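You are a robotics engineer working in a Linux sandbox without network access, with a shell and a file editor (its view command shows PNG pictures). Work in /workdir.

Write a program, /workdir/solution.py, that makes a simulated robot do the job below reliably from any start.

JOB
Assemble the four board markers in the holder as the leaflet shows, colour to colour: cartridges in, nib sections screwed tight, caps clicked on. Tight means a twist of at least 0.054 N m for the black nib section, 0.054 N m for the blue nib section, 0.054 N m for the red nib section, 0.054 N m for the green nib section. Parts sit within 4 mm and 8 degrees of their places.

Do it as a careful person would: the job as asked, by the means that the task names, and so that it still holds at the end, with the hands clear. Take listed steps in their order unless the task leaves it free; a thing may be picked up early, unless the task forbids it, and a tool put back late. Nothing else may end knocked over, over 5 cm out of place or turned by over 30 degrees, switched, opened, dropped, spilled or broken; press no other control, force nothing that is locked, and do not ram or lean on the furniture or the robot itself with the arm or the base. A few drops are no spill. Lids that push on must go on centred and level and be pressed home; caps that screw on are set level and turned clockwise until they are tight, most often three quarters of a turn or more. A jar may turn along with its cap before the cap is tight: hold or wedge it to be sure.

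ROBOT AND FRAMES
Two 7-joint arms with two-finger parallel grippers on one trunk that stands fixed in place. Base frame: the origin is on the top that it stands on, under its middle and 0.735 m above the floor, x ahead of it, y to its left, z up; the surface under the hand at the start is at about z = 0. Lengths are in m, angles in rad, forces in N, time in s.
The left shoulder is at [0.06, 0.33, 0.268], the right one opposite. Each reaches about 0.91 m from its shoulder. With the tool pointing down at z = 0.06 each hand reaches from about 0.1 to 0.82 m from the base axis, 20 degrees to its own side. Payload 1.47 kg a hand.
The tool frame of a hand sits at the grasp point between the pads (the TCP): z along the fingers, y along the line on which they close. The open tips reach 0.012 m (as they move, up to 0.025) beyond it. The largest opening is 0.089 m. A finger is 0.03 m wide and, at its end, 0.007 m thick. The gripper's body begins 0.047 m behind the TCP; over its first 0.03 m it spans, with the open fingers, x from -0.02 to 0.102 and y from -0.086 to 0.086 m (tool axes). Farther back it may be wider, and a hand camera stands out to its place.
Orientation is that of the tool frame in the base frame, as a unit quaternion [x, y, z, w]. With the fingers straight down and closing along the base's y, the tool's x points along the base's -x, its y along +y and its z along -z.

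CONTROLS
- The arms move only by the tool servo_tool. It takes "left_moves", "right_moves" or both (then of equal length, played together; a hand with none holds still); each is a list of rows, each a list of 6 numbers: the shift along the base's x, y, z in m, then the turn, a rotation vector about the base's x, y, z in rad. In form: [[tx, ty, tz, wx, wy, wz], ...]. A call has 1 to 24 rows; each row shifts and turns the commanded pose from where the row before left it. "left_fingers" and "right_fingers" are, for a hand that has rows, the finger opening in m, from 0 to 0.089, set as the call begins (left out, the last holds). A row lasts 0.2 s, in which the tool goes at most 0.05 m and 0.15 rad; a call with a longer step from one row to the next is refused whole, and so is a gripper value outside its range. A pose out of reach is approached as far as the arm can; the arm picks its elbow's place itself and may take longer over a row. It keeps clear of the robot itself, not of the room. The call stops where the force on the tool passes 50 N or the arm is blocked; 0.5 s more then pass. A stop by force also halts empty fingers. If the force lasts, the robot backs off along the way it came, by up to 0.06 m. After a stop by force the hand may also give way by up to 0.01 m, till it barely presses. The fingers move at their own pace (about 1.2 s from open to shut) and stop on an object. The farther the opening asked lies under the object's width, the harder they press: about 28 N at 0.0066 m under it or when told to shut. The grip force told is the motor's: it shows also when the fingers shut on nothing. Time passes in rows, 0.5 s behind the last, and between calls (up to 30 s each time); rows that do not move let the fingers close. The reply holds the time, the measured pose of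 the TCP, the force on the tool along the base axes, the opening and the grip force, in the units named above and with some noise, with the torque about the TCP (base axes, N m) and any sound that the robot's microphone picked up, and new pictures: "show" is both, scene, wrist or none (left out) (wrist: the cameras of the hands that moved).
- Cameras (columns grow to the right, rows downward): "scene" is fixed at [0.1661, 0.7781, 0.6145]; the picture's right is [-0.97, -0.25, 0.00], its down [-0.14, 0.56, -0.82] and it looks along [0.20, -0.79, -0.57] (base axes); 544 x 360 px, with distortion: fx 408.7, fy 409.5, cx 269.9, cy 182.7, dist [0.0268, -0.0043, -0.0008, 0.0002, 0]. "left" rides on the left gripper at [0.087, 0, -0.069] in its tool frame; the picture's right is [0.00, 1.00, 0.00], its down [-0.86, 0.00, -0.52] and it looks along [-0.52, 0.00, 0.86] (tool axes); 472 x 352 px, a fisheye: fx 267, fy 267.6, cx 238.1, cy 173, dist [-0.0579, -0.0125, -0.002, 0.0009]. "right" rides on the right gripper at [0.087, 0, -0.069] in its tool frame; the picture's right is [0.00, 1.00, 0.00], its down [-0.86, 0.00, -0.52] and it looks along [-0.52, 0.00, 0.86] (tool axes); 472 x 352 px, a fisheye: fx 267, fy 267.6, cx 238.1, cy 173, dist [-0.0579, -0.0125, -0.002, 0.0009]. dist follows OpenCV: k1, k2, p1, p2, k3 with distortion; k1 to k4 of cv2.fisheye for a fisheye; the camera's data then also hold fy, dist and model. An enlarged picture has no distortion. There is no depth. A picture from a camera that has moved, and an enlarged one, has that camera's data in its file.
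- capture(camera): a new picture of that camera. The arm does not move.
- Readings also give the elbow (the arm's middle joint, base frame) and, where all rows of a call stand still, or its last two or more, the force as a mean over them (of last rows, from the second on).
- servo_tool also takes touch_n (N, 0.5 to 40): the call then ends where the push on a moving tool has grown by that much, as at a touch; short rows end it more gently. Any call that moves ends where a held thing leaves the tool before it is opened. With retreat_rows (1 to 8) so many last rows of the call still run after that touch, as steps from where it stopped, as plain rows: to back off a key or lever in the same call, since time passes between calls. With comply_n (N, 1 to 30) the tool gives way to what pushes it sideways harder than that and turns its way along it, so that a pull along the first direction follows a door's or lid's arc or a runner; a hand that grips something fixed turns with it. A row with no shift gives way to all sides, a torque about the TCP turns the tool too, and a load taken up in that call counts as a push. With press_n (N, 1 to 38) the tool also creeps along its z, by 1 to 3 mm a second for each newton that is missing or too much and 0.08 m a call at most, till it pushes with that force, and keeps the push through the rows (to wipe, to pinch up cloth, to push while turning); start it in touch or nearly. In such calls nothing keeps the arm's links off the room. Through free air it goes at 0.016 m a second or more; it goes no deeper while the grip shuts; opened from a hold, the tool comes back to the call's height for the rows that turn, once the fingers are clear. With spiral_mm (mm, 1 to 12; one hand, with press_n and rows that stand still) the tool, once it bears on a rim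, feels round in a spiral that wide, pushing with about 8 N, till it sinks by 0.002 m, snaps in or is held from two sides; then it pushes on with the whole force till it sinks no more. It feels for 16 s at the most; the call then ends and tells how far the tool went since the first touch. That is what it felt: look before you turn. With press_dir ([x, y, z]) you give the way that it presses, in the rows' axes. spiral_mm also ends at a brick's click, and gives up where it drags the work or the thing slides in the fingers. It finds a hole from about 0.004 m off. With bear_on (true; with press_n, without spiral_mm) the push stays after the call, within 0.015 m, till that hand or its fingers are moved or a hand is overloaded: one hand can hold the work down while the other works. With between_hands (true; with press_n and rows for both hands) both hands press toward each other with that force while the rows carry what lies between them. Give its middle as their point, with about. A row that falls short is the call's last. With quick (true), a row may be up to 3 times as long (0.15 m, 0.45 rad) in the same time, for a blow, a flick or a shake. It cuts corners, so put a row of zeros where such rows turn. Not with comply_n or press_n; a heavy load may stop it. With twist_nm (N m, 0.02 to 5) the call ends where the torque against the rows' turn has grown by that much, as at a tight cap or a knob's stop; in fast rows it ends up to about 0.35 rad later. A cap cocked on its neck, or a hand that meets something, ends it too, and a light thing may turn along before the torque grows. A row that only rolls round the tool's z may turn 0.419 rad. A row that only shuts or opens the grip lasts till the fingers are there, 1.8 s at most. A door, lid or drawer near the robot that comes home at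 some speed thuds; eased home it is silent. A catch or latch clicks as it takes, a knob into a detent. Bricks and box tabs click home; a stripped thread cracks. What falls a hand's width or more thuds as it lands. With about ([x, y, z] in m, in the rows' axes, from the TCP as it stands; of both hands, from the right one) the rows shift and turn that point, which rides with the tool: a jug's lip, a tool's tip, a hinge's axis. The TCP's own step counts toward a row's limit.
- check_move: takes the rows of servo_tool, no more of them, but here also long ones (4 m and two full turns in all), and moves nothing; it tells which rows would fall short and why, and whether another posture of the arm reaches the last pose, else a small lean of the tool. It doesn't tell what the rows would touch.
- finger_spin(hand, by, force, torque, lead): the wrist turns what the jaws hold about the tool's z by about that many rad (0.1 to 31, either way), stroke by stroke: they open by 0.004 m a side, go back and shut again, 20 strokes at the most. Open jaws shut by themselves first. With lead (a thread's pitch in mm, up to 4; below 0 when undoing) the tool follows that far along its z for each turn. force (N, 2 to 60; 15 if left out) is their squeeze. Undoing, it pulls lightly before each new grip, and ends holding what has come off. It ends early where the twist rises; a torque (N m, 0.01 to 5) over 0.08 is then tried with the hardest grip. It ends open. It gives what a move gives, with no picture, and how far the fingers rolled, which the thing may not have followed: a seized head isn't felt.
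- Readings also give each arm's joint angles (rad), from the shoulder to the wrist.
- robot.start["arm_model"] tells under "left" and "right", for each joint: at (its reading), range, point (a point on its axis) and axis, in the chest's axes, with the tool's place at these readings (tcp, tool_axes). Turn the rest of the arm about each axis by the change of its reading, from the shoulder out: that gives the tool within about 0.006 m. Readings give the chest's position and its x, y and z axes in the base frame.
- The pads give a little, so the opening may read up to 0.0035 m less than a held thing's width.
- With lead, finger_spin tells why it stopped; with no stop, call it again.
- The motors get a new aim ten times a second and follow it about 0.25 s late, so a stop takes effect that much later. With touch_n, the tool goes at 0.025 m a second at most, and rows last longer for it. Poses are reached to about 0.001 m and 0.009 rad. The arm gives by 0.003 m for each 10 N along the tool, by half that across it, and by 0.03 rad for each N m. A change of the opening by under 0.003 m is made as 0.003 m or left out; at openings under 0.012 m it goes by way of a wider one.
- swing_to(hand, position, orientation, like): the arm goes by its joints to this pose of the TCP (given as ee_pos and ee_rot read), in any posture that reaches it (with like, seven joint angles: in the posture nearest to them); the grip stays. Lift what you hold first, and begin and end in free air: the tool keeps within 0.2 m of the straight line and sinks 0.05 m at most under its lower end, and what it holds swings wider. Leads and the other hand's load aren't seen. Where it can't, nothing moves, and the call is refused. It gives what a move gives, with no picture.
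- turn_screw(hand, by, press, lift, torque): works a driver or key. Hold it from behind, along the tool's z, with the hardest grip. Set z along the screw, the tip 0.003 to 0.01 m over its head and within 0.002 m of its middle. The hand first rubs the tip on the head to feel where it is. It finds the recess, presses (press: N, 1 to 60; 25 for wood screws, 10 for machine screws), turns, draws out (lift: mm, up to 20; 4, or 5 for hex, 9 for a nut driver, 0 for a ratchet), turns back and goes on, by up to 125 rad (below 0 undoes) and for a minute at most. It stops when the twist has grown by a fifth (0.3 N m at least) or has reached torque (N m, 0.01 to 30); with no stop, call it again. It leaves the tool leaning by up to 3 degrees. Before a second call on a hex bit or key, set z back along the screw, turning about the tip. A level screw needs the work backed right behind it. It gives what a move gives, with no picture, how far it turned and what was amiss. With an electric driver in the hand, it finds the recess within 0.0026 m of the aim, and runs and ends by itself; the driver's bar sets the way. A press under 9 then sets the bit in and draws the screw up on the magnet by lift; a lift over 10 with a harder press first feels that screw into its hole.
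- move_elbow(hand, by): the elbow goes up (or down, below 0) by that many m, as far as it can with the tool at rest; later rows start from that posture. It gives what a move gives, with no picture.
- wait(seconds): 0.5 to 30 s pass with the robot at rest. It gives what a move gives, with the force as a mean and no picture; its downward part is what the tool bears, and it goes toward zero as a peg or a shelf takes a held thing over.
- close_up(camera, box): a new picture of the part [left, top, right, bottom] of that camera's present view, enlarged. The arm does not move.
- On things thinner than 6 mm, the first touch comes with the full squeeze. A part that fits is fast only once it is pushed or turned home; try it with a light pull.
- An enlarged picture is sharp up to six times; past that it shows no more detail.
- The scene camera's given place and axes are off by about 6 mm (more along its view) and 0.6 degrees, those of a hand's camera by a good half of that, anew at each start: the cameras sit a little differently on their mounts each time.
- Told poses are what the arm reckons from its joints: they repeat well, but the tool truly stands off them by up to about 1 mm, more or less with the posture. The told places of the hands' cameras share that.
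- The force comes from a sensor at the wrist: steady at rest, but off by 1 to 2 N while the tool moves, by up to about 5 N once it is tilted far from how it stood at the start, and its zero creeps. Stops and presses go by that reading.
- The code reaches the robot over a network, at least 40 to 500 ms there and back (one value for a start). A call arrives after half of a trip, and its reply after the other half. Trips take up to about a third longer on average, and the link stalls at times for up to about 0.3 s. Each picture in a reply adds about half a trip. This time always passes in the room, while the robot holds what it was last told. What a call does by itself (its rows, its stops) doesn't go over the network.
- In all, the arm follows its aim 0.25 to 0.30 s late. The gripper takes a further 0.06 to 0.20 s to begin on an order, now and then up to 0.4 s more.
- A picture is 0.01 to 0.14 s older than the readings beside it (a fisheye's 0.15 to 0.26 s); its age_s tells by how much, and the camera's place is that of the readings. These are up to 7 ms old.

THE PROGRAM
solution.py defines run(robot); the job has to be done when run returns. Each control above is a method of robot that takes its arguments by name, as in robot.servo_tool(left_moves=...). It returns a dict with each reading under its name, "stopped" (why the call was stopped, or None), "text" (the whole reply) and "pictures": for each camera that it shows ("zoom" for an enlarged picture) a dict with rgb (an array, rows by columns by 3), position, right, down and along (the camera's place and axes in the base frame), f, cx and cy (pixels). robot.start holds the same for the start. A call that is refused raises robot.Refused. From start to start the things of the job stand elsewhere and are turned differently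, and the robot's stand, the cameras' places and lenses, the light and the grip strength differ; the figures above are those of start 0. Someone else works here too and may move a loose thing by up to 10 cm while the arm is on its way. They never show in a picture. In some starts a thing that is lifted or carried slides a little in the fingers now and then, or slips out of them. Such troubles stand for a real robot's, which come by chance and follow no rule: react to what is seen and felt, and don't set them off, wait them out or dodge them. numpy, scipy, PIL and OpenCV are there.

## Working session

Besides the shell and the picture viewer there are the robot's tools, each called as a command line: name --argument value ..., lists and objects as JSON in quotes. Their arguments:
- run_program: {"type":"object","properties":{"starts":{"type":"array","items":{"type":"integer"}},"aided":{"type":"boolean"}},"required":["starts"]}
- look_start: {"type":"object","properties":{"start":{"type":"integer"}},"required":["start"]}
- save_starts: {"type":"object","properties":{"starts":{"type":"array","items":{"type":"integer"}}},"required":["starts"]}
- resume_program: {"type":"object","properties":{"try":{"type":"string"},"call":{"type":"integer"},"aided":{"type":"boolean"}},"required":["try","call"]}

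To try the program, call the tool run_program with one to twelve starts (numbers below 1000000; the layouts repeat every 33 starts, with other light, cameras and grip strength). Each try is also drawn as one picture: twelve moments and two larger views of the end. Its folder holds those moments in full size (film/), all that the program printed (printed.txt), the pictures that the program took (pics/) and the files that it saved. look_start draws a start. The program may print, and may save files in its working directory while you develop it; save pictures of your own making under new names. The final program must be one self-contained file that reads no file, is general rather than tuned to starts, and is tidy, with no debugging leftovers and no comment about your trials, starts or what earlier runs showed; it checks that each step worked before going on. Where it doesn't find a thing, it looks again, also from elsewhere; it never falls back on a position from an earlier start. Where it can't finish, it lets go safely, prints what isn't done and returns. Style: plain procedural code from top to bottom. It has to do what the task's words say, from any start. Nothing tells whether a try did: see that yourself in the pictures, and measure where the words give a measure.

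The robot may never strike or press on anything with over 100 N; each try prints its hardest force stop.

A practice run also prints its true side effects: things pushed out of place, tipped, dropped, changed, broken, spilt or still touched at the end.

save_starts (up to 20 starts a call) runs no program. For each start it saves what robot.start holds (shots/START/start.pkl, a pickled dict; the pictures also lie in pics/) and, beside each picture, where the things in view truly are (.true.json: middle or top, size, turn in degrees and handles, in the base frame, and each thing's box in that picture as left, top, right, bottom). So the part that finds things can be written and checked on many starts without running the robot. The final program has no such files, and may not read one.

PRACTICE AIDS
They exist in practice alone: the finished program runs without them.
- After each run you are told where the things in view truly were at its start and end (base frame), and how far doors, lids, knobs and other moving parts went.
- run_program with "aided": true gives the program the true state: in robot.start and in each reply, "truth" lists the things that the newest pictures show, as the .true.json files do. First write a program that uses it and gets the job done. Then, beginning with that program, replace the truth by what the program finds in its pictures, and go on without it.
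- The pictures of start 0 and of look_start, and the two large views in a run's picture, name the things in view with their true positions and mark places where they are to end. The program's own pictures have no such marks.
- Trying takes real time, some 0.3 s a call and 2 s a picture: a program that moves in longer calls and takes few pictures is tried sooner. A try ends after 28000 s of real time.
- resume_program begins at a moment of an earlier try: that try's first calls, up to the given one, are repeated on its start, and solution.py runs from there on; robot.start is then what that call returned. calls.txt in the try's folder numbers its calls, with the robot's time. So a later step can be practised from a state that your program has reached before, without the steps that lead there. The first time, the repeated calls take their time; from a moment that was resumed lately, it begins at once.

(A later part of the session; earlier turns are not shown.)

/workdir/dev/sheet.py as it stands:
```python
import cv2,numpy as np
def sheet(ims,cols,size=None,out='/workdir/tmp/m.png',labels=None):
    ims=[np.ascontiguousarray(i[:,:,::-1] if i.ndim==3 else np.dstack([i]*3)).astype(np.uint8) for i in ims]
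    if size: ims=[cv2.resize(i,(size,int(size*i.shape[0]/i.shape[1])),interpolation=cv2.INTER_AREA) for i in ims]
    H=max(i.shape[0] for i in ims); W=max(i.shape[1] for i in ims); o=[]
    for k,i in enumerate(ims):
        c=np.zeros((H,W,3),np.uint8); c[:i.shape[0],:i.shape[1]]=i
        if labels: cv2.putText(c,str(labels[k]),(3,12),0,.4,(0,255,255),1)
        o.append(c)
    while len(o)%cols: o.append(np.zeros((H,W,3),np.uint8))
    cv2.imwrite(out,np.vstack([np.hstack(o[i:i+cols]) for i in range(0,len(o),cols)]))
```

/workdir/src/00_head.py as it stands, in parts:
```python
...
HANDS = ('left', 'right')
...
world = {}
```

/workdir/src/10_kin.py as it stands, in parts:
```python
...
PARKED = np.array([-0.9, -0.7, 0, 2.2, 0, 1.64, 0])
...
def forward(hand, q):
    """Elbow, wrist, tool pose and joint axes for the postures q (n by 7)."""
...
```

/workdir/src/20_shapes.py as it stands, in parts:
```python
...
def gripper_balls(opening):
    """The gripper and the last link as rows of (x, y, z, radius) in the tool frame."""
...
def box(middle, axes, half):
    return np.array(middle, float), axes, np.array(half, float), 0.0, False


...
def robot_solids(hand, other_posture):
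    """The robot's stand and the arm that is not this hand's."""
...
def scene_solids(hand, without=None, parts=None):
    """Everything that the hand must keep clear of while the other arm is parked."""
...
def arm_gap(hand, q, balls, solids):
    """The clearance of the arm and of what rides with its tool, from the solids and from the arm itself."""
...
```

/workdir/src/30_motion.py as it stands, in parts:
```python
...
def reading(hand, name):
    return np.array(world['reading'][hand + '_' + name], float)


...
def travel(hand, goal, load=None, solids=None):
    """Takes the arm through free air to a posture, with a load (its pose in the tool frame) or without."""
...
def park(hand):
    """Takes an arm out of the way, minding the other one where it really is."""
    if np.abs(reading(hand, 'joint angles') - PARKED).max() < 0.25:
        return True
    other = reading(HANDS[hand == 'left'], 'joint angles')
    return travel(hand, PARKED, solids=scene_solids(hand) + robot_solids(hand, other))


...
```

```bash
cd /workdir; cat src/00_head.py src/10_kin.py src/20_shapes.py
```

```text
"""Assembles four refillable board markers in their holder.

One arm works at a time while the other is parked. Everything is found with the hand cameras, which are first
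calibrated on their own fingers. Lengths are in m, angles in rad, forces in N, all in the base frame.
"""
import itertools

import cv2
import numpy as np
from scipy import ndimage
from scipy.spatial.transform import Rotation

HANDS = ('left', 'right')
COLOURS = ('black', 'blue', 'red', 'green')
KINDS = ('barrel', 'cartridge', 'nib', 'cap')
UP = np.array([0.0, 0.0, 1.0])

# What is known of the robot and the scene; run() fills it.
world = {}
# ---------------------------------------------------------------- geometry and arm kinematics
SHOULDER = {'left': np.array([0.06, 0.33, 0.268]), 'right': np.array([0.06, -0.33, 0.268])}
SIGN = {'left': np.array([-1, 1, -1, 1, -1, 1, -1.0]), 'right': np.ones(7)}
Q_LO = np.array([-3.0, -1.9, -3.0, 0.5, -3.0, -1.3, -2.9])
Q_HI = np.array([3.0, 1.9, 3.0, 3.1, 3.0, 3.0, 2.9])
PARKED = np.array([-0.9, -0.7, 0, 2.2, 0, 1.64, 0])
UPPER = np.array([0.0525, 0, 0.293])
FORE = np.array([-0.0775, 0, 0.3425])
WRIST = np.array([-0.076, 0, 0.247])
TOOL0 = np.diag([-1.0, -1.0, 1.0])


def unit(v):
    v = np.asarray(v, float)
    return v / np.maximum(np.linalg.norm(v, axis=-1, keepdims=True), 1e-12)


def heading(azimuth):
    return np.array([np.cos(azimuth), np.sin(azimuth), 0.0])


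def frame(z, x):
    """Axes (as columns) with the given z, and x as near as it can be to the given one."""
    z = unit(z)
    y = np.cross(z, x)
    y = unit(y if np.linalg.norm(y) > 1e-6 else np.cross(z, np.roll(x, 1)))
    return np.column_stack([np.cross(y, z), y, z])


def turn_about(axis, a):
    """Rotation matrices by the angles a about the axis 0, 1 or 2."""
    a = np.asarray(a, float)
    i, j = (axis + 1) % 3, (axis + 2) % 3
    m = np.zeros(a.shape + (3, 3))
    m[..., axis, axis] = 1
    m[..., i, i] = m[..., j, j] = np.cos(a)
    m[..., j, i] = np.sin(a)
    m[..., i, j] = -np.sin(a)
    return m


def turn_between(a, b):
    """The shortest rotation that takes the direction a to b."""
    axis = np.cross(a, b)
    return Rotation.from_rotvec(unit(axis) * np.arctan2(np.linalg.norm(axis), np.dot(a, b))).as_matrix()


def angle_between(a, b):
    return np.arccos(np.clip((unit(a) * unit(b)).sum(-1), -1, 1))


def forward(hand, q):
    """Elbow, wrist, tool pose and joint axes for the postures q (n by 7)."""
    q = np.atleast_2d(q) * SIGN[hand]
    links = [turn_about(2, q[:, 0])]
    for i in range(1, 7):
        links.append(links[-1] @ turn_about(2 - i % 2, q[:, i]))
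    elbow = SHOULDER[hand] + links[2] @ UPPER
    wrist = elbow + links[3] @ FORE
    return dict(elbow=elbow, forearm=elbow + links[3] @ (FORE * [1, 0, 0.25]), wrist=wrist,
                p=wrist + links[5] @ WRIST, R=links[6] @ TOOL0,
                axes=np.stack([m[:, :, 2 - i % 2] * SIGN[hand][i] for i, m in enumerate(links)], 1))


def inverse(hand, p, R):
    """Postures within the joints' ranges that reach the pose, for a range of angles of the last joint."""
    q7 = np.linspace(-2.8, 2.8, 81)
    r6 = R @ TOOL0 @ turn_about(2, -q7)
    w = p - r6 @ WRIST - SHOULDER[hand]
    la, lb = np.linalg.norm(UPPER), np.linalg.norm(FORE)
    c = ((w * w).sum(1) - la * la - lb * lb) / (2 * la * lb)
    q4 = np.arccos(np.clip(c, -1, 1)) + np.arctan2(UPPER[0], UPPER[2]) - np.arctan2(FORE[0], FORE[2])
    r4 = turn_about(1, q4)
    v = unit(UPPER + r4 @ FORE)
    side = np.cross([0, 1.0, 0], v)
    n, y6 = unit(w), r6[:, :, 1]
    ny = (n * y6).sum(1)
    e1 = y6 - n * ny[:, None]
    k = -(r4[:, :, 2] * v).sum(1) * ny / ((r4[:, :, 2] * side).sum(1) * np.linalg.norm(e1, axis=1) + 1e-12)
    ok = (np.abs(c) < 1) & (np.abs(k) < 1)
    q7, r6, q4, r4, v, side, n, e1, k = (a[ok] for a in (q7, r6, q4, r4, v, side, n, unit(e1), k))
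    found = []
    for s in (1, -1):
        e = k[:, None] * e1 + s * np.sqrt(1 - k * k)[:, None] * np.cross(n, e1)
        r3 = np.stack([n, e, np.cross(n, e)], 2) @ np.stack([v, side, np.cross(v, side)], 1)
        m = np.swapaxes(r3 @ r4, 1, 2) @ r6
        q5 = np.arctan2(-m[:, 0, 1], m[:, 1, 1])
        q6 = np.arctan2(-m[:, 2, 0], m[:, 2, 2])
        for t in (1, -1):
            q1 = np.arctan2(t * r3[:, 1, 2], t * r3[:, 0, 2])
            q2 = t * np.arccos(np.clip(r3[:, 2, 2], -1, 1))
            q3 = np.arctan2(t * r3[:, 2, 1], -t * r3[:, 2, 0])
            found.append(np.stack([q1, q2, q3, q4, q5, q6, q7], 1))
    q = np.concatenate(found) * SIGN[hand]
    return q[in_range(q)]


def in_range(q):
    return ((q > Q_LO) & (q < Q_HI)).all(-1)


def slide(hand, q, shift):
    """The postures that a straight shift of the tool leads through from each of q, and whether it gets there."""
    start = forward(hand, q)
    count = int(np.linalg.norm(shift) / 0.02) + 1
    way = []
    for i in range(1, count + 1):
        goal = start['p'] + np.asarray(shift) * i / count
        for _ in range(2):
            f = forward(hand, q)
            pivots = np.stack([np.broadcast_to(SHOULDER[hand], goal.shape)] * 3
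                              + [f['elbow'], f['wrist'], f['wrist'], f['p']], 1)
            jacobian = np.concatenate([np.cross(f['axes'], f['p'][:, None] - pivots), f['axes']], 2)
            error = np.c_[goal - f['p'], 0.5 * np.cross(f['R'], start['R'], axis=1).sum(2)]
            normal = np.swapaxes(jacobian, 1, 2) @ jacobian + 1e-3 * np.eye(6)
            q = q + (jacobian @ np.linalg.solve(normal, error[:, :, None]))[:, :, 0]
        way.append(q)
    arrived = np.linalg.norm(forward(hand, q)['p'] - goal, axis=1) < 0.0005
    return np.array(way), arrived & in_range(np.array(way)).all(0)


def strain(hand, q):
    """How awkward the postures are: near a joint's limit, elbow low, or links twisted."""
    margin = np.minimum(q - Q_LO, Q_HI - q)
    return (4 * (np.maximum(0, 0.6 - margin) ** 2).sum(1) + 3 * (0.57 - forward(hand, q)['elbow'][:, 2])
            + 0.25 * np.abs(q[:, 2]) + 0.1 * np.abs(q[:, 4]))
# ---------------------------------------------------------------- shapes and clearance
# A part's pose is the middle of its lower end ('base') and the direction from there to its upper end ('axis').
# body: cylinders (from, to, radius) along the axis; profile: (place, radius) of its coloured stretch;
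# grip: where on the axis the pads begin; seat: the height of its base over the holder's foot once it is set in.
SHAPES = {
    'barrel': dict(body=[(0, 0.093, 0.0098)], profile=[(0, 0.0098), (0.063, 0.0098)], grip=0.060, seat=0.006),
    'cartridge': dict(body=[(0, 0.103, 0.0058)], profile=[(0, 0.0058), (0.083, 0.0058)], grip=0.086, seat=0.010),
    'nib': dict(body=[(0, 0.0182, 0.0098), (0.0182, 0.031, 0.0083), (0.031, 0.046, 0.005)],
                profile=[(0, 0.0098), (0.0182, 0.0098), (0.0183, 0.0083), (0.027, 0.0083), (0.038, 0.0042),
                         (0.0381, 0.0025), (0.042, 0.0025), (0.046, 0.001)], grip=0.001, seat=0.097),
    'cap': dict(body=[(0, 0.038, 0.0108)], profile=[(0, 0.0108), (0.036, 0.0101), (0.038, 0.009)],
                grip=0.004, seat=0.111),
}
HOLDER_HALF = np.array([0.105, 0.032, 0.016])
HOLE_PLACES = (-0.075, -0.025, 0.025, 0.075)
BOARD_HALF = np.array([0.17, 0.26, 0.004])
BOARD_TOP = 0.008
FULLY_OPEN = 0.089
FAR = 0.03


def length_of(kind):
    return SHAPES[kind]['body'][-1][1]


def radius_of(kind):
    return SHAPES[kind]['body'][0][2]


def middle_of(part):
    return part['base'] + part['axis'] * length_of(part['kind']) / 2


def fingertip(opening):
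    """How far the finger tips reach beyond the TCP."""
    return np.interp(opening, [0.02, 0.03, 0.04, 0.06, 0.089], [0.0255, 0.0251, 0.0243, 0.0212, 0.012])


def gripper_balls(opening):
    """The gripper and the last link as rows of (x, y, z, radius) in the tool frame."""
    tip, inner = fingertip(opening), opening / 2
    knuckle = min(inner + 0.032, 0.068)
    side = [(x, inner + y, tip, 0) for x in np.linspace(-0.015, 0.015, 7) for y in (0, 0.0065)]
    side += [(x, inner + 0.0033, tip - 0.005, 0.0035) for x in np.linspace(-0.012, 0.012, 5)]
    side += [(x, inner + 0.007, tip - z, 0.0075) for x in (-0.009, 0, 0.009) for z in (0.015, 0.025, 0.035)]
    side += [(0, inner + 0.014, tip - 0.05, 0.017), (0, knuckle, tip - 0.067, 0.02), (0, knuckle - 0.012, -0.065, 0.023),
             (0, 0.028, -0.066, 0.026), (0, 0.022, -0.095, 0.035)]
    middle = [(0, 0, -0.066, 0.026), (0, 0, -0.13, 0.054), (0, 0, -0.18, 0.056), (0, 0, -0.24, 0.06),
              (-0.038, 0, -0.086, 0.027), (-0.038, 0, -0.103, 0.027),
              (0.087, 0, -0.077, 0.03), (0.06, 0, -0.1, 0.022)]
    side = np.array(side)
    return np.vstack([side, side * [1, -1, 1, 1], middle])


def part_balls(part):
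    """A part as rows of (x, y, z, radius), in the frame that its pose is given in."""
    return np.array([[*(part['base'] + part['axis'] * s), r] for a, b, r in SHAPES[part['kind']]['body']
                     for s in np.linspace(a + min(r, b - a) / 2, b - min(r, b - a) / 2, int((b - a) / 0.01) + 1)])


def box(middle, axes, half):
    return np.array(middle, float), axes, np.array(half, float), 0.0, False


def rod(a, b, radius, round_ends):
    a, b = np.array(a, float), np.array(b, float)
    core = 0.0 if round_ends else radius
    half = np.array([core, core, np.linalg.norm(b - a) / 2])
    return (a + b) / 2, frame(b - a, [1, 0, 0]), half, radius - core, not round_ends


def part_solids(part):
    return [rod(part['base'] + part['axis'] * a, part['base'] + part['axis'] * b, r, False)
            for a, b, r in SHAPES[part['kind']]['body']]


def holder_solid():
    holder = world['holder']
    return box(holder['top'] - UP * HOLDER_HALF[2], holder['axes'], HOLDER_HALF)


def room_solids():
    """The table and, placed by the racks, the board, the leaflets behind it and the work beside it."""
    solids = [box([0, 0, -0.5], np.eye(3), [2, 2, 0.5])]
    if 'board' not in world:
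        return solids + [box([0.85, 0, 0], np.eye(3), [0.4, 2, 0.27]), box([0.6, 0, 0], np.eye(3), [0.6, 2, 0.16])]
    middle, axes = world['board']
    lean = turn_about(1, 0.555)
    for place, turn, half in (([0, 0, 0.004], np.eye(3), BOARD_HALF),
                              ([0.12, 0.125, 0.016], np.eye(3), [0.02, 0.1, 0.008]),
                              ([0.12, -0.125, 0.016], np.eye(3), [0.02, 0.1, 0.008]),
                              ([0.18, -0.33, 0] + lean @ [0.1, 0, 0.11], lean, [0.1, 0.56, 0.2]),
                              ([0.05, -0.6, 0], np.eye(3), [0.24, 0.305, 0.08])):
        solids.append(box(middle + axes @ place, axes @ turn, half))
    return solids


def robot_solids(hand, other_posture):
    """The robot's stand and the arm that is not this hand's."""
    other = HANDS[hand == 'left']
    f = {name: value[0] for name, value in forward(other, other_posture).items()}
    z = f['R'][:, 2]
    solids = [rod(SHOULDER[h] * [1, 1, 0], SHOULDER[h] + [0, 0, 0.06], 0.07, False) for h in HANDS]
    return solids + [rod([0, 0, 0], [0, 0, 0.09], 0.05, False), box([-0.015, 0, 0.105], np.eye(3), [0.08, 0.05, 0.02]),
                     rod([-0.02, 0, 0.12], [-0.16, 0, 0.62], 0.04, True), rod([-0.14, 0, 0.65], [-0.12, 0, 0.8], 0.09, True),
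                     rod(SHOULDER[other], f['elbow'], 0.1, True), rod(f['elbow'], f['wrist'], 0.11, True),
                     rod(f['p'] - 0.04 * z, f['p'] - 0.22 * z, 0.12, True)]


def scene_solids(hand, without=None, parts=None):
    """Everything that the hand must keep clear of while the other arm is parked."""
    solids = room_solids() + robot_solids(hand, PARKED)
    if 'holder' in world:
        solids.append(holder_solid())
    for name, part in (world['parts'] if parts is None else parts).items():
        if name != without:
            solids += part_solids(part)
    return solids


def gap_to(solids, centres, radii):
    """The least distance, up to FAR, from each set of balls (the last but one axis of centres) to the solids."""
    flat = centres.reshape(-1, 3)
    r = np.broadcast_to(radii, centres.shape[:-1]).ravel()
    gap = np.full(len(flat), FAR)
    low, high = flat.T - r - FAR, flat.T + r + FAR
    for middle, axes, half, rounding, is_cylinder in solids:
        extent = np.abs(axes) @ half + rounding
        near = np.flatnonzero(((low < (middle + extent)[:, None]) & (high > (middle - extent)[:, None])).all(0))
        if len(near):
            d = (flat[near] - middle) @ axes
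            if is_cylinder:
                d[:, 0], d[:, 1] = np.hypot(d[:, 0], d[:, 1]), 0
            d = np.abs(d) - half
            distance = np.linalg.norm(np.maximum(d, 0), axis=1) + np.minimum(d.max(1), 0)
            gap[near] = np.minimum(gap[near], distance - rounding - r[near])
    return gap.reshape(centres.shape[:-1]).min(-1)


def placed(balls, p, R):
    """The centres of balls that ride with the tool, for one or many of its poses."""
    return balls[:, :3] @ np.swapaxes(R, -1, -2) + p[..., None, :]


def arm_gap(hand, q, balls, solids):
    """The clearance of the arm and of what rides with its tool, from the solids and from the arm itself."""
    f = forward(hand, q)
    tool = placed(balls, f['p'], f['R'])
    along = np.linspace(0, 1, 5)[:, None]
    arm = np.concatenate([f['elbow'][:, None], f['forearm'][:, None] * (1 - along) + f['wrist'][:, None] * along], 1)
    gap = np.minimum(gap_to(solids, tool, balls[:, 3]), gap_to(solids, arm, [0.085, 0.08, 0.065, 0.065, 0.07, 0.08]))
    upper = SHOULDER[hand] * (1 - along) + f['elbow'][:, None] * along
    big = balls[:, 3] > 0.015
    front = big & (balls[:, 2] > -0.12)
    for own, radius, which in ((upper, 0.07, big), (arm[:, 1:5], 0.055, front)):
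        apart = np.linalg.norm(tool[:, which, None] - own[:, None], axis=3) - balls[which, 3, None] - radius
        gap = np.minimum(gap, apart.min((1, 2)))
    return gap
```

```bash
cd /workdir; cat src/30_motion.py src/40_look.py dev/lib.py dev/collect.py dev/build.sh
```

```text
# ---------------------------------------------------------------- moving
def command(name, **arguments):
    world['reading'] = getattr(world['robot'], name)(**arguments)
    return world['reading']


def reading(hand, name):
    return np.array(world['reading'][hand + '_' + name], float)


def tool_pose(hand):
    return reading(hand, 'ee_pos'), Rotation.from_quat(reading(hand, 'ee_rot')).as_matrix()


def servo(hand, shift=(0, 0, 0), turn=(0, 0, 0), step=0.02, turn_step=0.1, rows=1, opening=None, **options):
    """Moves the tool straight in even rows, and tells why it was stopped, if it was."""
    count = int(max(rows, np.ceil(np.linalg.norm(shift) / step), np.ceil(np.linalg.norm(turn) / turn_step)))
    row = (np.r_[shift, turn] / count).tolist()
    if opening is not None:
        options[hand + '_fingers'] = float(opening)
    for done in range(0, count, 24):
        stopped = command('servo_tool', **{hand + '_moves': [row] * min(24, count - done)}, **options)['stopped']
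        if stopped:
            return stopped
    return None


def servo_to(hand, p, R, **options):
    here, axes = tool_pose(hand)
    return servo(hand, p - here, Rotation.from_matrix(R @ axes.T).as_rotvec(), **options)


def settle_at(hand, p, R):
    """Brings the tool to a pose nearby, and tells whether it got there."""
    for _ in range(3):
        servo_to(hand, p, R)
        if np.linalg.norm(tool_pose(hand)[0] - p) < 0.0007:
            break
    here, axes = tool_pose(hand)
    return np.linalg.norm(here - p) < 0.003 and np.abs(axes - R).max() < 0.04


def set_fingers(hand, opening):
    servo(hand, opening=opening)


def reach(hand, p, R, solids, legs, near):
    """The best posture at a pose, from which the tool can also go straight along each leg (shift, balls).

    Returns its cost and the postures at the ends of the legs, or None.
    """
    q = inverse(hand, p, R)
    cost = strain(hand, q) + 0.15 * np.linalg.norm(q - near, axis=1)
    order = np.argsort(cost)
    for group in (order[:1], order[2:120:6]):
        ends = []
        for shift, balls in legs:
            if len(group):
                way, ok = slide(hand, q[group], shift)
                ok &= (arm_gap(hand, way.reshape(-1, 7), balls, solids).reshape(way.shape[:2]) > 0).all(0)
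                group, ends = group[ok], [end[ok] for end in ends + [way[-1]]]
        if len(group):
            return cost[group[0]], [end[0] for end in ends]
    return None


def way_is_free(hand, corners, balls, solids, margin):
    """Whether the straight joint moves between the corners keep the margin, or what their two ends have of it."""
    at_ends = arm_gap(hand, corners[[0, -1]], balls, solids) - 0.003
    for step in (0.25, 0.03):
        q = np.vstack([np.linspace(a, b, int(np.abs(b - a).max() / step) + 2) for a, b in zip(corners, corners[1:])])
        away = np.linalg.norm(q[:, None] - corners[[0, -1]], axis=2)
        needed = np.minimum(margin, (at_ends + 0.03 * away).min(1))
        if not (in_range(corners[1:]).all() and (arm_gap(hand, q, balls, solids) >= needed).all()):
            return False
    return True


def free_ways(hand, start, goal, balls, solids):
    """Yields free ways as lists of corner postures, the shorter ones first."""
    if way_is_free(hand, np.array([start, goal]), balls, solids, 0.015):
        yield [start, goal]
    for spread in (0.15, 0.3, 0.5, 0.8, 1.1):
        share = np.sort(world['chance'].uniform(0, 1, (120, 2, 1)), 1)
        aside = world['chance'].normal(0, spread, (120, 1, 7)) + world['chance'].normal(0, spread / 3, (120, 2, 7))
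        ways = np.concatenate([np.tile(start, (120, 1, 1)), start + share * (goal - start) + aside,
                               np.tile(goal, (120, 1, 1))], 1)
        tools = forward(hand, ways.reshape(-1, 7))['p'].reshape(120, 4, 3)
        length = (np.linalg.norm(np.diff(ways, axis=1), axis=2) + 4 * np.linalg.norm(np.diff(tools, axis=1), axis=2)).sum(1)
        for way in ways[np.argsort(length)]:
            if way_is_free(hand, way, balls, solids, 0.015):
                yield list(way)


def swing_along(hand, way, carrying):
    """Follows a way in swings that are short enough to keep to it, and that tip a load only a little each."""
    for a, b in zip(way, way[1:]):
        up = forward(hand, np.linspace(a, b, 9))['R'][:, 2]
        tipping = angle_between(up[:-1], up[1:]).max() * 8 if carrying else 0
        for q in np.linspace(a, b, int(max(np.abs(b - a).max() / 1.2, tipping / 0.5)) + 2)[1:]:
            f = forward(hand, q)
            stopped = command('swing_to', hand=hand, position=f['p'][0].tolist(), like=q.tolist(),
                              orientation=Rotation.from_matrix(f['R'][0]).as_quat().tolist())['stopped']
            if stopped:
                return False
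    return True


def travel(hand, goal, load=None, solids=None):
    """Takes the arm through free air to a posture, with a load (its pose in the tool frame) or without."""
    balls = gripper_balls(reading(hand, 'grip_width'))
    if load:
        balls = np.vstack([balls, part_balls(load)])
    solids = solids or scene_solids(hand)
    for attempt in range(4):
        ways = free_ways(hand, reading(hand, 'joint angles'), goal, balls, solids)
        way = next(itertools.islice(ways, attempt, None), None)
        if way is None:
            return False
        try:
            return swing_along(hand, way, bool(load))
        except world['robot'].Refused:
            continue
    return False


def park(hand):
    """Takes an arm out of the way, minding the other one where it really is."""
    if np.abs(reading(hand, 'joint angles') - PARKED).max() < 0.25:
        return True
    other = reading(HANDS[hand == 'left'], 'joint angles')
    return travel(hand, PARKED, solids=scene_solids(hand) + robot_solids(hand, other))


def take_turn(hand):
    return park(HANDS[hand == 'left'])
# ---------------------------------------------------------------- taking pictures
def read_lens(hand):
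    """The hand camera's data, with its place and axes in the tool frame."""
    picture = world['robot'].start['pictures'][hand]
    p, R = tool_pose(hand)
    axes = np.column_stack([picture['right'], picture['down'], picture['along']])
    return dict(eye=(picture['position'] - p) @ R, axes=R.T @ axes, error=np.zeros(3), dist=picture['dist'],
                f=np.array([picture['f'], picture['fy']]), centre=np.array([picture['cx'], picture['cy']]),
                size=np.array(picture['rgb'].shape[1::-1]))


def close_up(hand, point, radius):
    """An enlarged picture of the ball round a point, as a view: the picture with its camera's true place."""
    lens = world['lens'][hand]
    p, R = tool_pose(hand)
    ray = ((point - p) @ R - lens['eye'] - lens['error']) @ lens['axes']
    off = angle_between(ray, [0, 0, 1])
    pixel = lens['centre'] + lens['f'] * unit(ray[:2]) * off * (1 + lens['dist'] @ off ** np.array([2, 4, 6, 8]))
    half = np.clip(lens['f'][0] * np.arctan2(radius, np.linalg.norm(ray)), 38, 150)
    pixel = np.clip(pixel, half, lens['size'] - half)
    reply = world['robot'].close_up(camera=hand, box=np.r_[pixel - half, pixel + half].round().astype(int).tolist())
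    picture = reply['pictures']['zoom']
    return dict(rgb=picture['rgb'], eye=picture['position'] + R @ lens['error'], f=picture['f'],
                axes=np.column_stack([picture['right'], picture['down'], picture['along']]),
                centre=np.array([picture['cx'], picture['cy']]), hand=hand, p=p, R=R,
                opening=reading(hand, 'grip_width'), posture=reading(hand, 'joint angles'))


def viewpoints(hand, point, distance, count, below_middle=-0.25):
    """Postures from which the camera sees the point, from directions as unlike as can be.

    The point lies by the given angle below the picture's middle; unless told otherwise, clear of the fingers.
    """
    lens = world['lens'][hand]
    sight = frame(lens['axes'] @ [0, np.sin(below_middle), np.cos(below_middle)], [1, 0, 0])
    solids, balls = scene_solids(hand), gripper_balls(FULLY_OPEN)
    stand = robot_solids(hand, PARKED)
    near = reading(hand, 'joint angles')
    options = []
    for slant, azimuth in itertools.product((0.25, 0.5), np.arange(12) * np.pi / 6):
        back = np.cos(slant) * UP + np.sin(slant) * heading(azimuth)
        if gap_to(stand, point + np.linspace(0.05, distance, 12)[:, None] * back, 0.0) < 0.01:
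            continue
        rolls = [frame(-back, heading(roll)) @ sight.T for roll in np.arange(6) * np.pi / 3]
        q = np.vstack([inverse(hand, point + distance * back - R @ lens['eye'], R) for R in rolls])
        cost = strain(hand, q) + 0.15 * np.linalg.norm(q - near, axis=1)
        best = np.argsort(cost)[:60:4]
        best = best[(arm_gap(hand, q[best], balls, solids) > 0.015) & (cost[best] < 2.5)] if len(best) else best
        if len(best):
            options.append((back, q[best[0]], cost[best[0]]))
    if len(options) < count:
        return []
    backs, costs = np.array([o[0] for o in options]), np.array([o[2] for o in options])
    sets = np.array(list(itertools.combinations(range(len(options)), count)))
    apart = angle_between(backs[:, None], backs)[sets[:, :, None], sets[:, None]] + 9 * np.eye(count)
    return [options[i][1] for i in sets[np.argmax(apart.min((1, 2)) - 0.1 * costs[sets].mean(1))]]


def look_round(point, distance=0.47, radius=0.18):
    """Views of the table round a point from three sides."""
    for hand in HANDS:
        postures = viewpoints(hand, point, distance, 3)
        if postures and take_turn(hand):
            views = []
            while postures:
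                here = reading(hand, 'joint angles')
                postures.sort(key=lambda q: -np.abs(q - here).max())
                if travel(hand, postures.pop()):
                    views.append(close_up(hand, point, radius))
            return views
    return []
import glob,pickle,json,time,sys,os
for _f in sorted(glob.glob('/workdir/src/*.py')): exec(compile(open(_f).read(),_f,'exec'))
np.set_printoptions(precision=4,suppress=True,linewidth=180)
exec(open('/workdir/dev/sheet.py').read())
def run(robot):
    import pickle, time
    t0 = time.time()
    world.update(robot=robot, reading=robot.start, parts={}, chance=np.random.default_rng(0))
    world['lens'] = {hand: read_lens(hand) for hand in HANDS}
    truth = {t['name']: t for t in robot.start['truth']}
    for hand in HANDS:
        servo(hand, UP * max(0.001, 0.34 - tool_pose(hand)[0][2]), step=0.04)
    fingers = []
    ok = []
    for hand in ('right', 'left'):
        ok.append(take_turn(hand))
        qs = viewpoints(hand, np.array([0.3, SHOULDER[hand][1] * 0.35, 0]), 0.45, 2, 0.12)
        set_fingers(hand, 0.05)
        for q in qs:
            ok.append(travel(hand, q))
            p, R = tool_pose(hand)
            fingers.append(close_up(hand, p + R @ [0.01, 0, 0.015], 0.04))
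        set_fingers(hand, 0.089)
    views = []
    for y, x in ((-0.03, 0.44), (-0.03, 0.16), (0.25, 0.16), (0.25, 0.44), (0.53, 0.44), (0.53, 0.16)):
        v = look_round(np.array([x, y, 0.02]))
        views += v
        if len(v) < 3 or v[0]['hand'] != 'left': print('cell', x, y, [w['hand'] for w in v])
        truth.update({t['name']: t for t in world['reading'].get('truth', [])})
    pickle.dump(dict(views=views, fingers=fingers, truth=truth, lens=world['lens']), open('data.pkl', 'wb'))
    print(all(ok), len(fingers), len(views), len(truth), 'real', round(time.time() - t0))
#!/bin/bash
# dev/build.sh [extra files]: src/*.py (+ extras, appended) -> solution.py
cd /workdir; python3 - "$@" <<'P'
import sys,glob
parts=[open(f).read().strip('\n') for f in sorted(glob.glob('src/*.py'))+sys.argv[1:]]
open('solution.py','w').write('\n\n\n'.join(parts)+'\n')
P
python3 -c "import ast;ast.parse(open('/workdir/solution.py').read())"
```

```bash
cd /workdir; ls runs/028_start5 runs/028_start5/film; head -40 runs/028_start5/calls.txt | cut -c1-330; cat runs/028_start5/printed.txt; cat dev/sheet.py; cat dev/mont.py
```

```text
runs/028_start5:
calls.txt
data.pkl
film
film.png
pics
printed.txt
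solution.py

runs/028_start5/film:
00_0s.png
01_12s.png
02_18s.png
03_30s.png
04_42s.png
05_56s.png
06_62s.png
07_74s.png
08_87s.png
09_99s.png
10_104s.png
11_115s.png
1 0.9 s servo_tool
2 2.0 s servo_tool
3 4.0 s swing_to
4 6.0 s swing_to
5 8.0 s servo_tool
6 9.8 s swing_to
7 10.2 s close_up
8 12.2 s swing_to
9 14.1 s swing_to
10 14.4 s close_up
11 16.4 s servo_tool
12 17.8 s swing_to
13 19.5 s servo_tool
14 21.7 s swing_to
15 23.6 s swing_to
16 23.9 s close_up
17 26.2 s swing_to
18 28.3 s swing_to
19 30.3 s swing_to
20 30.7 s close_up
21 32.5 s servo_tool
22 34.0 s swing_to
23 36.3 s swing_to
24 38.5 s swing_to
25 39.8 s swing_to
26 42.5 s swing_to
27 44.6 s swing_to
28 46.7 s swing_to
29 47.0 s close_up
30 49.5 s swing_to
31 51.1 s swing_to
32 54.0 s swing_to
33 56.4 s swing_to
34 56.7 s close_up
35 59.2 s swing_to
36 61.9 s swing_to
37 64.5 s swing_to
38 66.8 s swing_to
39 68.6 s swing_to
40 71.3 s swing_to
cell 0.44 -0.03 ['right']
cell 0.16 -0.03 ['right']
cell 0.16 0.25 ['right', 'right', 'right']
cell 0.44 0.25 ['right', 'right', 'right']
cell 0.44 0.53 ['right', 'right', 'right']
cell 0.16 0.53 []
False 4 11 16 real 69
import cv2,numpy as np
def sheet(ims,cols,size=None,out='/workdir/tmp/m.png',labels=None):
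    ims=[np.ascontiguousarray(i[:,:,::-1] if i.ndim==3 else np.dstack([i]*3)).astype(np.uint8) for i in ims]
    if size: ims=[cv2.resize(i,(size,int(size*i.shape[0]/i.shape[1])),interpolation=cv2.INTER_AREA) for i in ims]
    H=max(i.shape[0] for i in ims); W=max(i.shape[1] for i in ims); o=[]
    for k,i in enumerate(ims):
        c=np.zeros((H,W,3),np.uint8); c[:i.shape[0],:i.shape[1]]=i
        if labels: cv2.putText(c,str(labels[k]),(3,12),0,.4,(0,255,255),1)
        o.append(c)
    while len(o)%cols: o.append(np.zeros((H,W,3),np.uint8))
    cv2.imwrite(out,np.vstack([np.hstack(o[i:i+cols]) for i in range(0,len(o),cols)]))
import sys,cv2,numpy as np
cols=int(sys.argv[1]); fs=sys.argv[2:]
ims=[cv2.imread(f) for f in fs]
H=max(i.shape[0] for i in ims); W=max(i.shape[1] for i in ims)
out=[]
for f,i in zip(fs,ims):
    c=np.zeros((H,W,3),np.uint8); c[:i.shape[0],:i.shape[1]]=i
    cv2.putText(c,f.split('/')[-1][:-4],(4,14),0,.5,(0,255,255),1); out.append(c)
while len(out)%cols: out.append(np.zeros((H,W,3),np.uint8))
cv2.imwrite('/workdir/tmp/m.png',np.vstack([np.hstack(out[i:i+cols]) for i in range(0,len(out),cols)]))
```

look_start --start 5

```text
t: 0.0
left_ee_pos: [0.0675, 0.7301, 0.3251]
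left_ee_rot: [-0.001, 1.0, -0.001, 0.0]
left_ft_force: [0.0, 0.0, 0.0]
left_wrist_torque: [0.0, 0.0, 0.0]
left_grip_width: 0.0887
left_grasp_force: 0.0
left_joint angles: [-1.51, -0.267, -0.035, 2.039, -0.009, 1.37, 1.6]
left_elbow: [0.0572, 0.3031, 0.564]
right_ee_pos: [0.3852, 0.0695, 0.3204]
right_ee_rot: [0.0, 1.0, 0.0, 0.0]
right_ft_force: [0.0, 0.0, 0.0]
right_wrist_torque: [0.0, 0.0, 0.0]
right_grip_width: 0.0887
right_grasp_force: 0.0
right_joint angles: [0.813, 0.124, 0.08, 1.627, -0.01, 1.391, -2.248]
right_elbow: [0.118, -0.2631, 0.552]
chest position: [0.0, 0.0, 0.2679]
chest axes: [[1.0, 0.0, 0.0], [0.0, 1.0, 0.0], [0.0, 0.0, 1.0]]
pictures: runs/029_start5/pics/000_scene.png, runs/029_start5/pics/000_right.png, runs/029_start5/pics/000_left.png
```

```bash
cd /workdir; python3 dev/mont.py 3 runs/028_start5/film/{00_0s,01_12s,02_18s,03_30s,05_56s,11_115s}.png; python3 -c "
import cv2; print(cv2.imread('/workdir/tmp/m.png').shape)"
```

```text
(800, 1920, 3)
```

View /workdir/tmp/m.png

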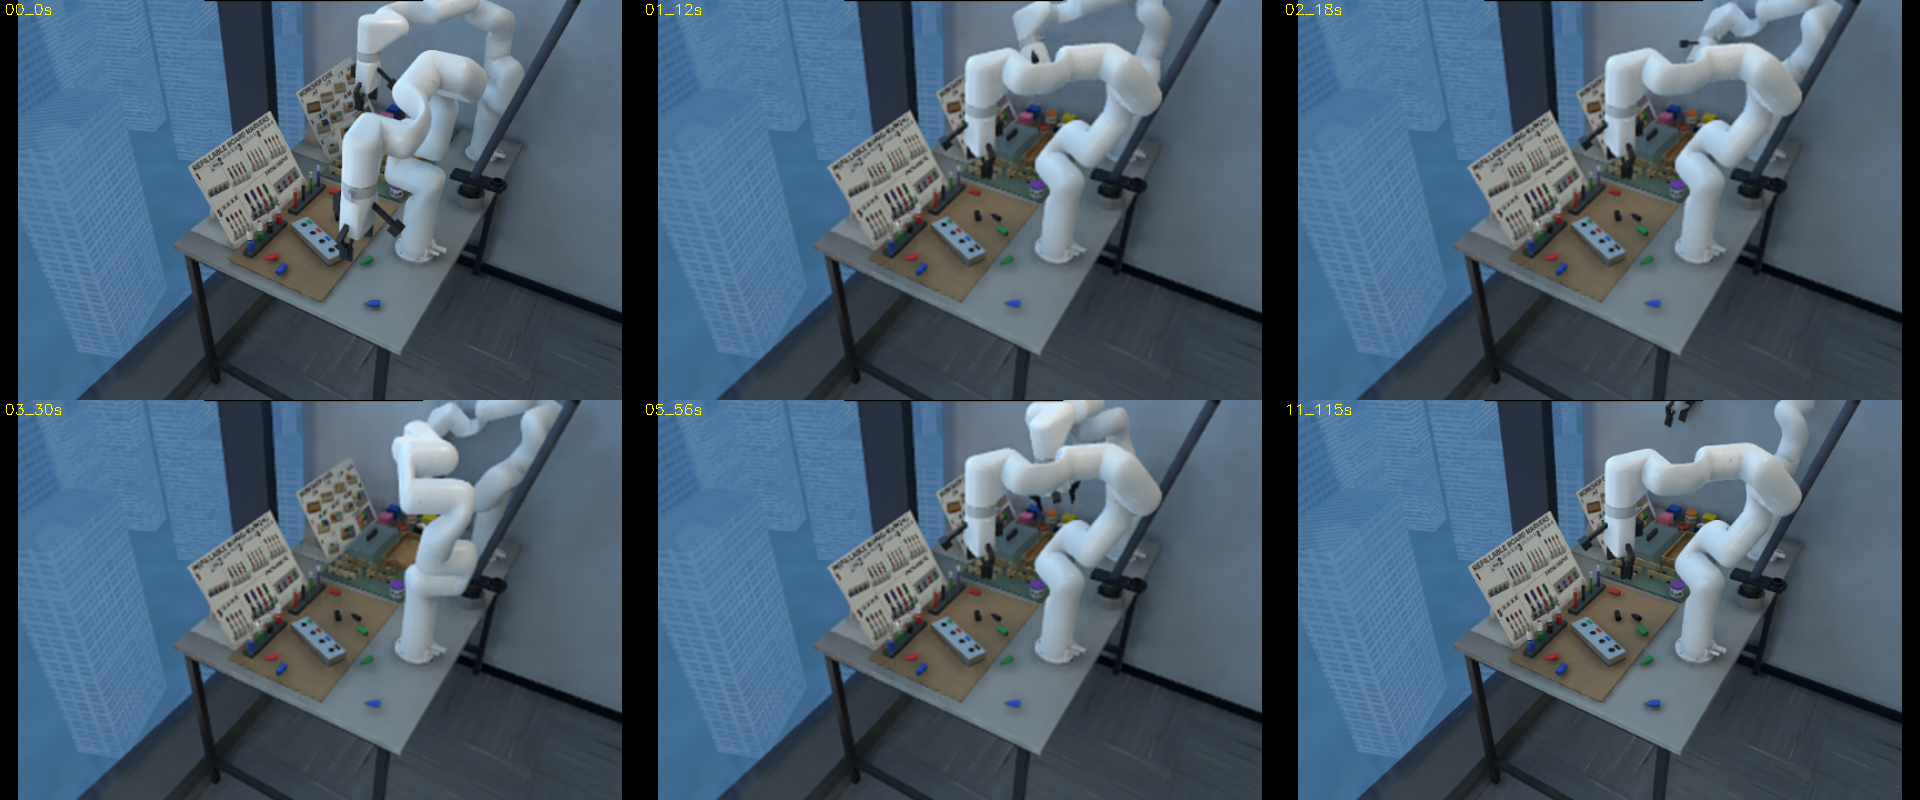

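View /workdir/runs/029_start5/pics/000_scene.png

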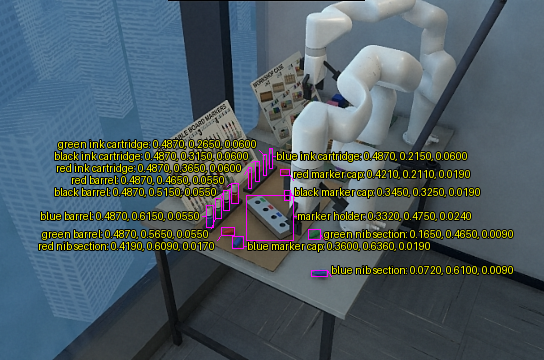

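```bash
cd /workdir; cat runs/029_start5/pics/000_scene.json; python3 - <<'E'
import cv2,glob
for s in (5,1):
    im=cv2.imread(f'/workdir/shots/{s}/pics/000_scene.png')
    im=cv2.resize(im,None,fx=1.75,fy=1.75,interpolation=cv2.INTER_CUBIC)
    im=((im/255.)**.7*255).astype('uint8')
    cv2.imwrite(f'/workdir/tmp/s{s}.png',im)
E
python3 dev/mont.py 2 tmp/s5.png tmp/s1.png
```

```text
{"position": [-0.3399, 1.5571, 1.1238], "right": [-0.8533, -0.5214, 0.0], "down": [-0.3135, 0.5131, -0.7991], "along": [0.4166, -0.6819, -0.6012], "f": 478.9, "cx": 269.9, "cy": 182.7, "fy": 479.9, "dist": [0.0268, -0.0043, -0.0008, 0.0002, 0], "model": "radial", "age_s": 0.099}
```

View /workdir/tmp/m.png

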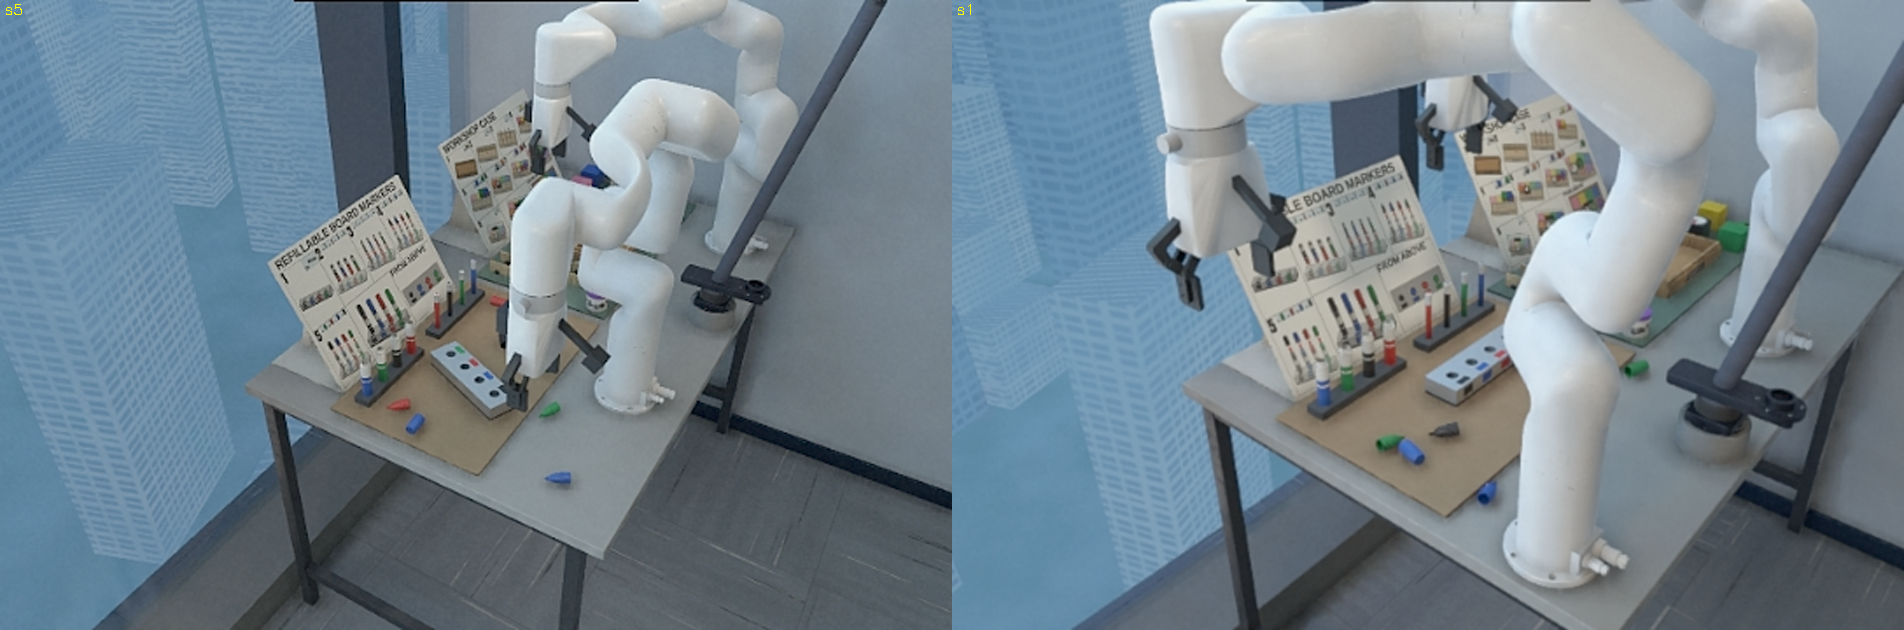

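```bash
cd /workdir; python3 - <<'E'
import json,numpy as np,cv2
def bp(s,px,z):
    c=json.load(open(f'/workdir/shots/{s}/pics/000_scene.json'))
    K=np.array([[c['f'],0,c['cx']],[0,c['fy'],c['cy']],[0,0,1]])
    u=cv2.undistortPoints(np.array([[np.array(px)/1.75]],float),K,np.array(c['dist']))[0,0]
    d=u[0]*np.array(c['right'])+u[1]*np.array(c['down'])+np.array(c['along'])
    p=np.array(c['position']); return np.round(p+d*(z-p[2])/d[2],3)
for n,px,z in [('near-left',(603,553),0),('far-left',(247,388),0),('near-right',(793,228),0),('skirt',(940,510),-.735),('skirt',(730,422),-.735),('ledge top outer',(95,625),-.6),('ledge bottom',(215,625),-.735),('ledge bottom',(380,490),-.735),('far edge',(430,222),0)]:
    print(5,n,bp(5,px,z))
for n,px,z in [('far-left',(1183-952,387),0),('near-right',(1904-952,258),0),('skirt',(1890-952,560),-.735),('ledge bottom',(1210-952,620),-.735)]:
    print(1,n,bp(1,px,z))
exec(open('dev/lib.py').read())
for q in ([-0.9,-0.7,0,2.2,0,1.64,0],[0,-0.9,0,2.45,0,1.59,0],[0,-0.7,0,2.2,0,1.64,0],[-0.1,-1.0,0,2.6,0,1.54,0],[0,-1.1,0,2.3,0,1.6,0]):
    f=forward('right',np.array(q)); print(q,f['p'][0],f['elbow'][0],f['wrist'][0],f['R'][0][:,2],f['R'][0][:,0])
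E
```

```text
5 near-left [-0.071  0.709  0.   ]
5 far-left [0.706 0.713 0.   ]
5 near-right [-0.065 -0.488  0.   ]
5 skirt [-0.639 -0.478 -0.735]
5 skirt [-0.029 -0.518 -0.735]
5 ledge top outer [ 0.987  1.046 -0.6  ]
5 ledge bottom [ 0.837  0.854 -0.735]
5 ledge bottom [ 0.749  0.289 -0.735]
5 far edge [ 0.757 -0.024  0.   ]
1 far-left [0.691 0.408 0.   ]
1 near-right [-0.078 -0.848  0.   ]
1 skirt [-0.249 -0.815 -0.735]
1 ledge bottom [ 0.855  0.343 -0.735]
[-0.9, -0.7, 0, 2.2, 0, 1.64, 0] [ 0.2241 -0.5368  0.3806] [-0.0324 -0.2136  0.5259] [ 0.1766 -0.4769  0.6275] [ 0.001  -0.0012 -1.    ] [ 0.6216 -0.7833  0.0016]
[0, -0.9, 0, 2.45, 0, 1.59, 0] [ 0.2803 -0.33    0.329 ] [-0.1369 -0.33    0.4913] [ 0.2039 -0.33    0.5759] [ 0.0016  0.     -1.    ] [1.     0.     0.0016]
[0, -0.7, 0, 2.2, 0, 1.64, 0] [ 0.324  -0.33    0.3806] [-0.0886 -0.33    0.5259] [ 0.2476 -0.33    0.6275] [ 0.0016  0.     -1.    ] [1.     0.     0.0016]
[-0.1, -1.0, 0, 2.6, 0, 1.54, 0] [ 0.2618 -0.3502  0.2911] [-0.1571 -0.3082  0.4705] [ 0.1858 -0.3426  0.538 ] [ 0.0016 -0.0002 -1.    ] [ 0.995  -0.0998  0.0016]
[0, -1.1, 0, 2.3, 0, 1.6, 0] [ 0.2682 -0.33    0.4368] [-0.1773 -0.33    0.4477] [ 0.1138 -0.33    0.644 ] [ 0.335   0.     -0.9422] [0.9422 0.     0.335 ]
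```

```bash
cd /workdir
python3 - <<'E'
import re
def sub(f,a,b):
    s=open(f).read(); assert a in s,(f,a); open(f,'w').write(s.replace(a,b))
sub('src/10_kin.py',"PARKED = np.array([-0.9, -0.7, 0, 2.2, 0, 1.64, 0])","PARKED = {'left': np.array([-0.9, -0.7, 0, 2.0, 0, 1.84, 0]), 'right': np.array([0, -0.7, 0, 2.0, 0, 1.84, 0])}")
sub('src/20_shapes.py','''    """The table and, placed by the racks, the board, the leaflets behind it and the work beside it."""
    solids = [box([0, 0, -0.5], np.eye(3), [2, 2, 0.5])]
''','''    """Table, window and wall and, placed by the racks, the board, the leaflets behind it and the work beside it."""
    solids = [box(middle, np.eye(3), [2, 2, 2]) for middle in ([0, 0, -2], [2.68, 0, 0], [0, -2.47, 0])]
''')
sub('src/20_shapes.py','''def robot_solids(hand, other_posture):
    """The robot's stand and the arm that is not this hand's."""
    other = HANDS[hand == 'left']
    f = {name: value[0] for name, value in forward(other, other_posture).items()}''','''def robot_solids(hand, other_posture=None):
    """The robot's stand and the arm that is not this hand's, which is parked unless told otherwise."""
    other = OTHER[hand]
    f = forward(other, PARKED[other] if other_posture is None else other_posture)
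    f = {name: value[0] for name, value in f.items()}''')
sub('src/20_shapes.py',"robot_solids(hand, PARKED)","robot_solids(hand)")
sub('src/40_look.py',"robot_solids(hand, PARKED)","robot_solids(hand)")
sub('src/30_motion.py',"'joint angles') - PARKED)","'joint angles') - PARKED[hand])")
sub('src/30_motion.py',"reading(HANDS[hand == 'left'], 'joint angles')","reading(OTHER[hand], 'joint angles')")
sub('src/30_motion.py',"travel(hand, PARKED, ","travel(hand, PARKED[hand], ")
sub('src/30_motion.py',"park(HANDS[hand == 'left'])","park(OTHER[hand])")
sub('src/00_head.py',"COLOURS =","OTHER = {'left': 'right', 'right': 'left'}\nCOLOURS =")
E
python3 - <<'E'
exec(open('/workdir/dev/lib.py').read())
world['parts']={}
for h in HANDS:
    f=forward(h,PARKED[h]); print(f['p'],f['R'][0][:,2],arm_gap(h,PARKED[h][None],gripper_balls(.089),scene_solids(h)))
d=pickle.load(open('/workdir/runs/028_start14/data.pkl','rb'))
print([v['rgb'].shape for v in d['views']][:3],[round(v['f']) for v in d['views']][:3])
sheet([v['rgb'] for v in d['views'][:12]],4,470)
print({k:(v.get('middle'),v.get('size')) for k,v in list(d['truth'].items())[:3]}); print(list(d['truth'].values())[0])
E
```

```text
[[0.2074 0.5157 0.4453]] [ 0.001   0.0012 -1.    ] [0.03]
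[[ 0.2971 -0.33    0.4453]] [ 0.0016  0.     -1.    ] [0.03]
[(472, 472, 3), (472, 472, 3), (472, 472, 3)] [505, 507, 501]
{'marker holder': (None, [0.21, 0.064, 0.032]), 'black barrel': (None, [0.02, 0.02, 0.093]), 'black ink cartridge': (None, [0.012, 0.012, 0.103])}
{'name': 'marker holder', 'centre': [0.216, -0.085, 0.024], 'size': [0.21, 0.064, 0.032], 'yaw': 15.0, 'tilt': 0, 'foot_top_z': [0.008, 0.04]}
```

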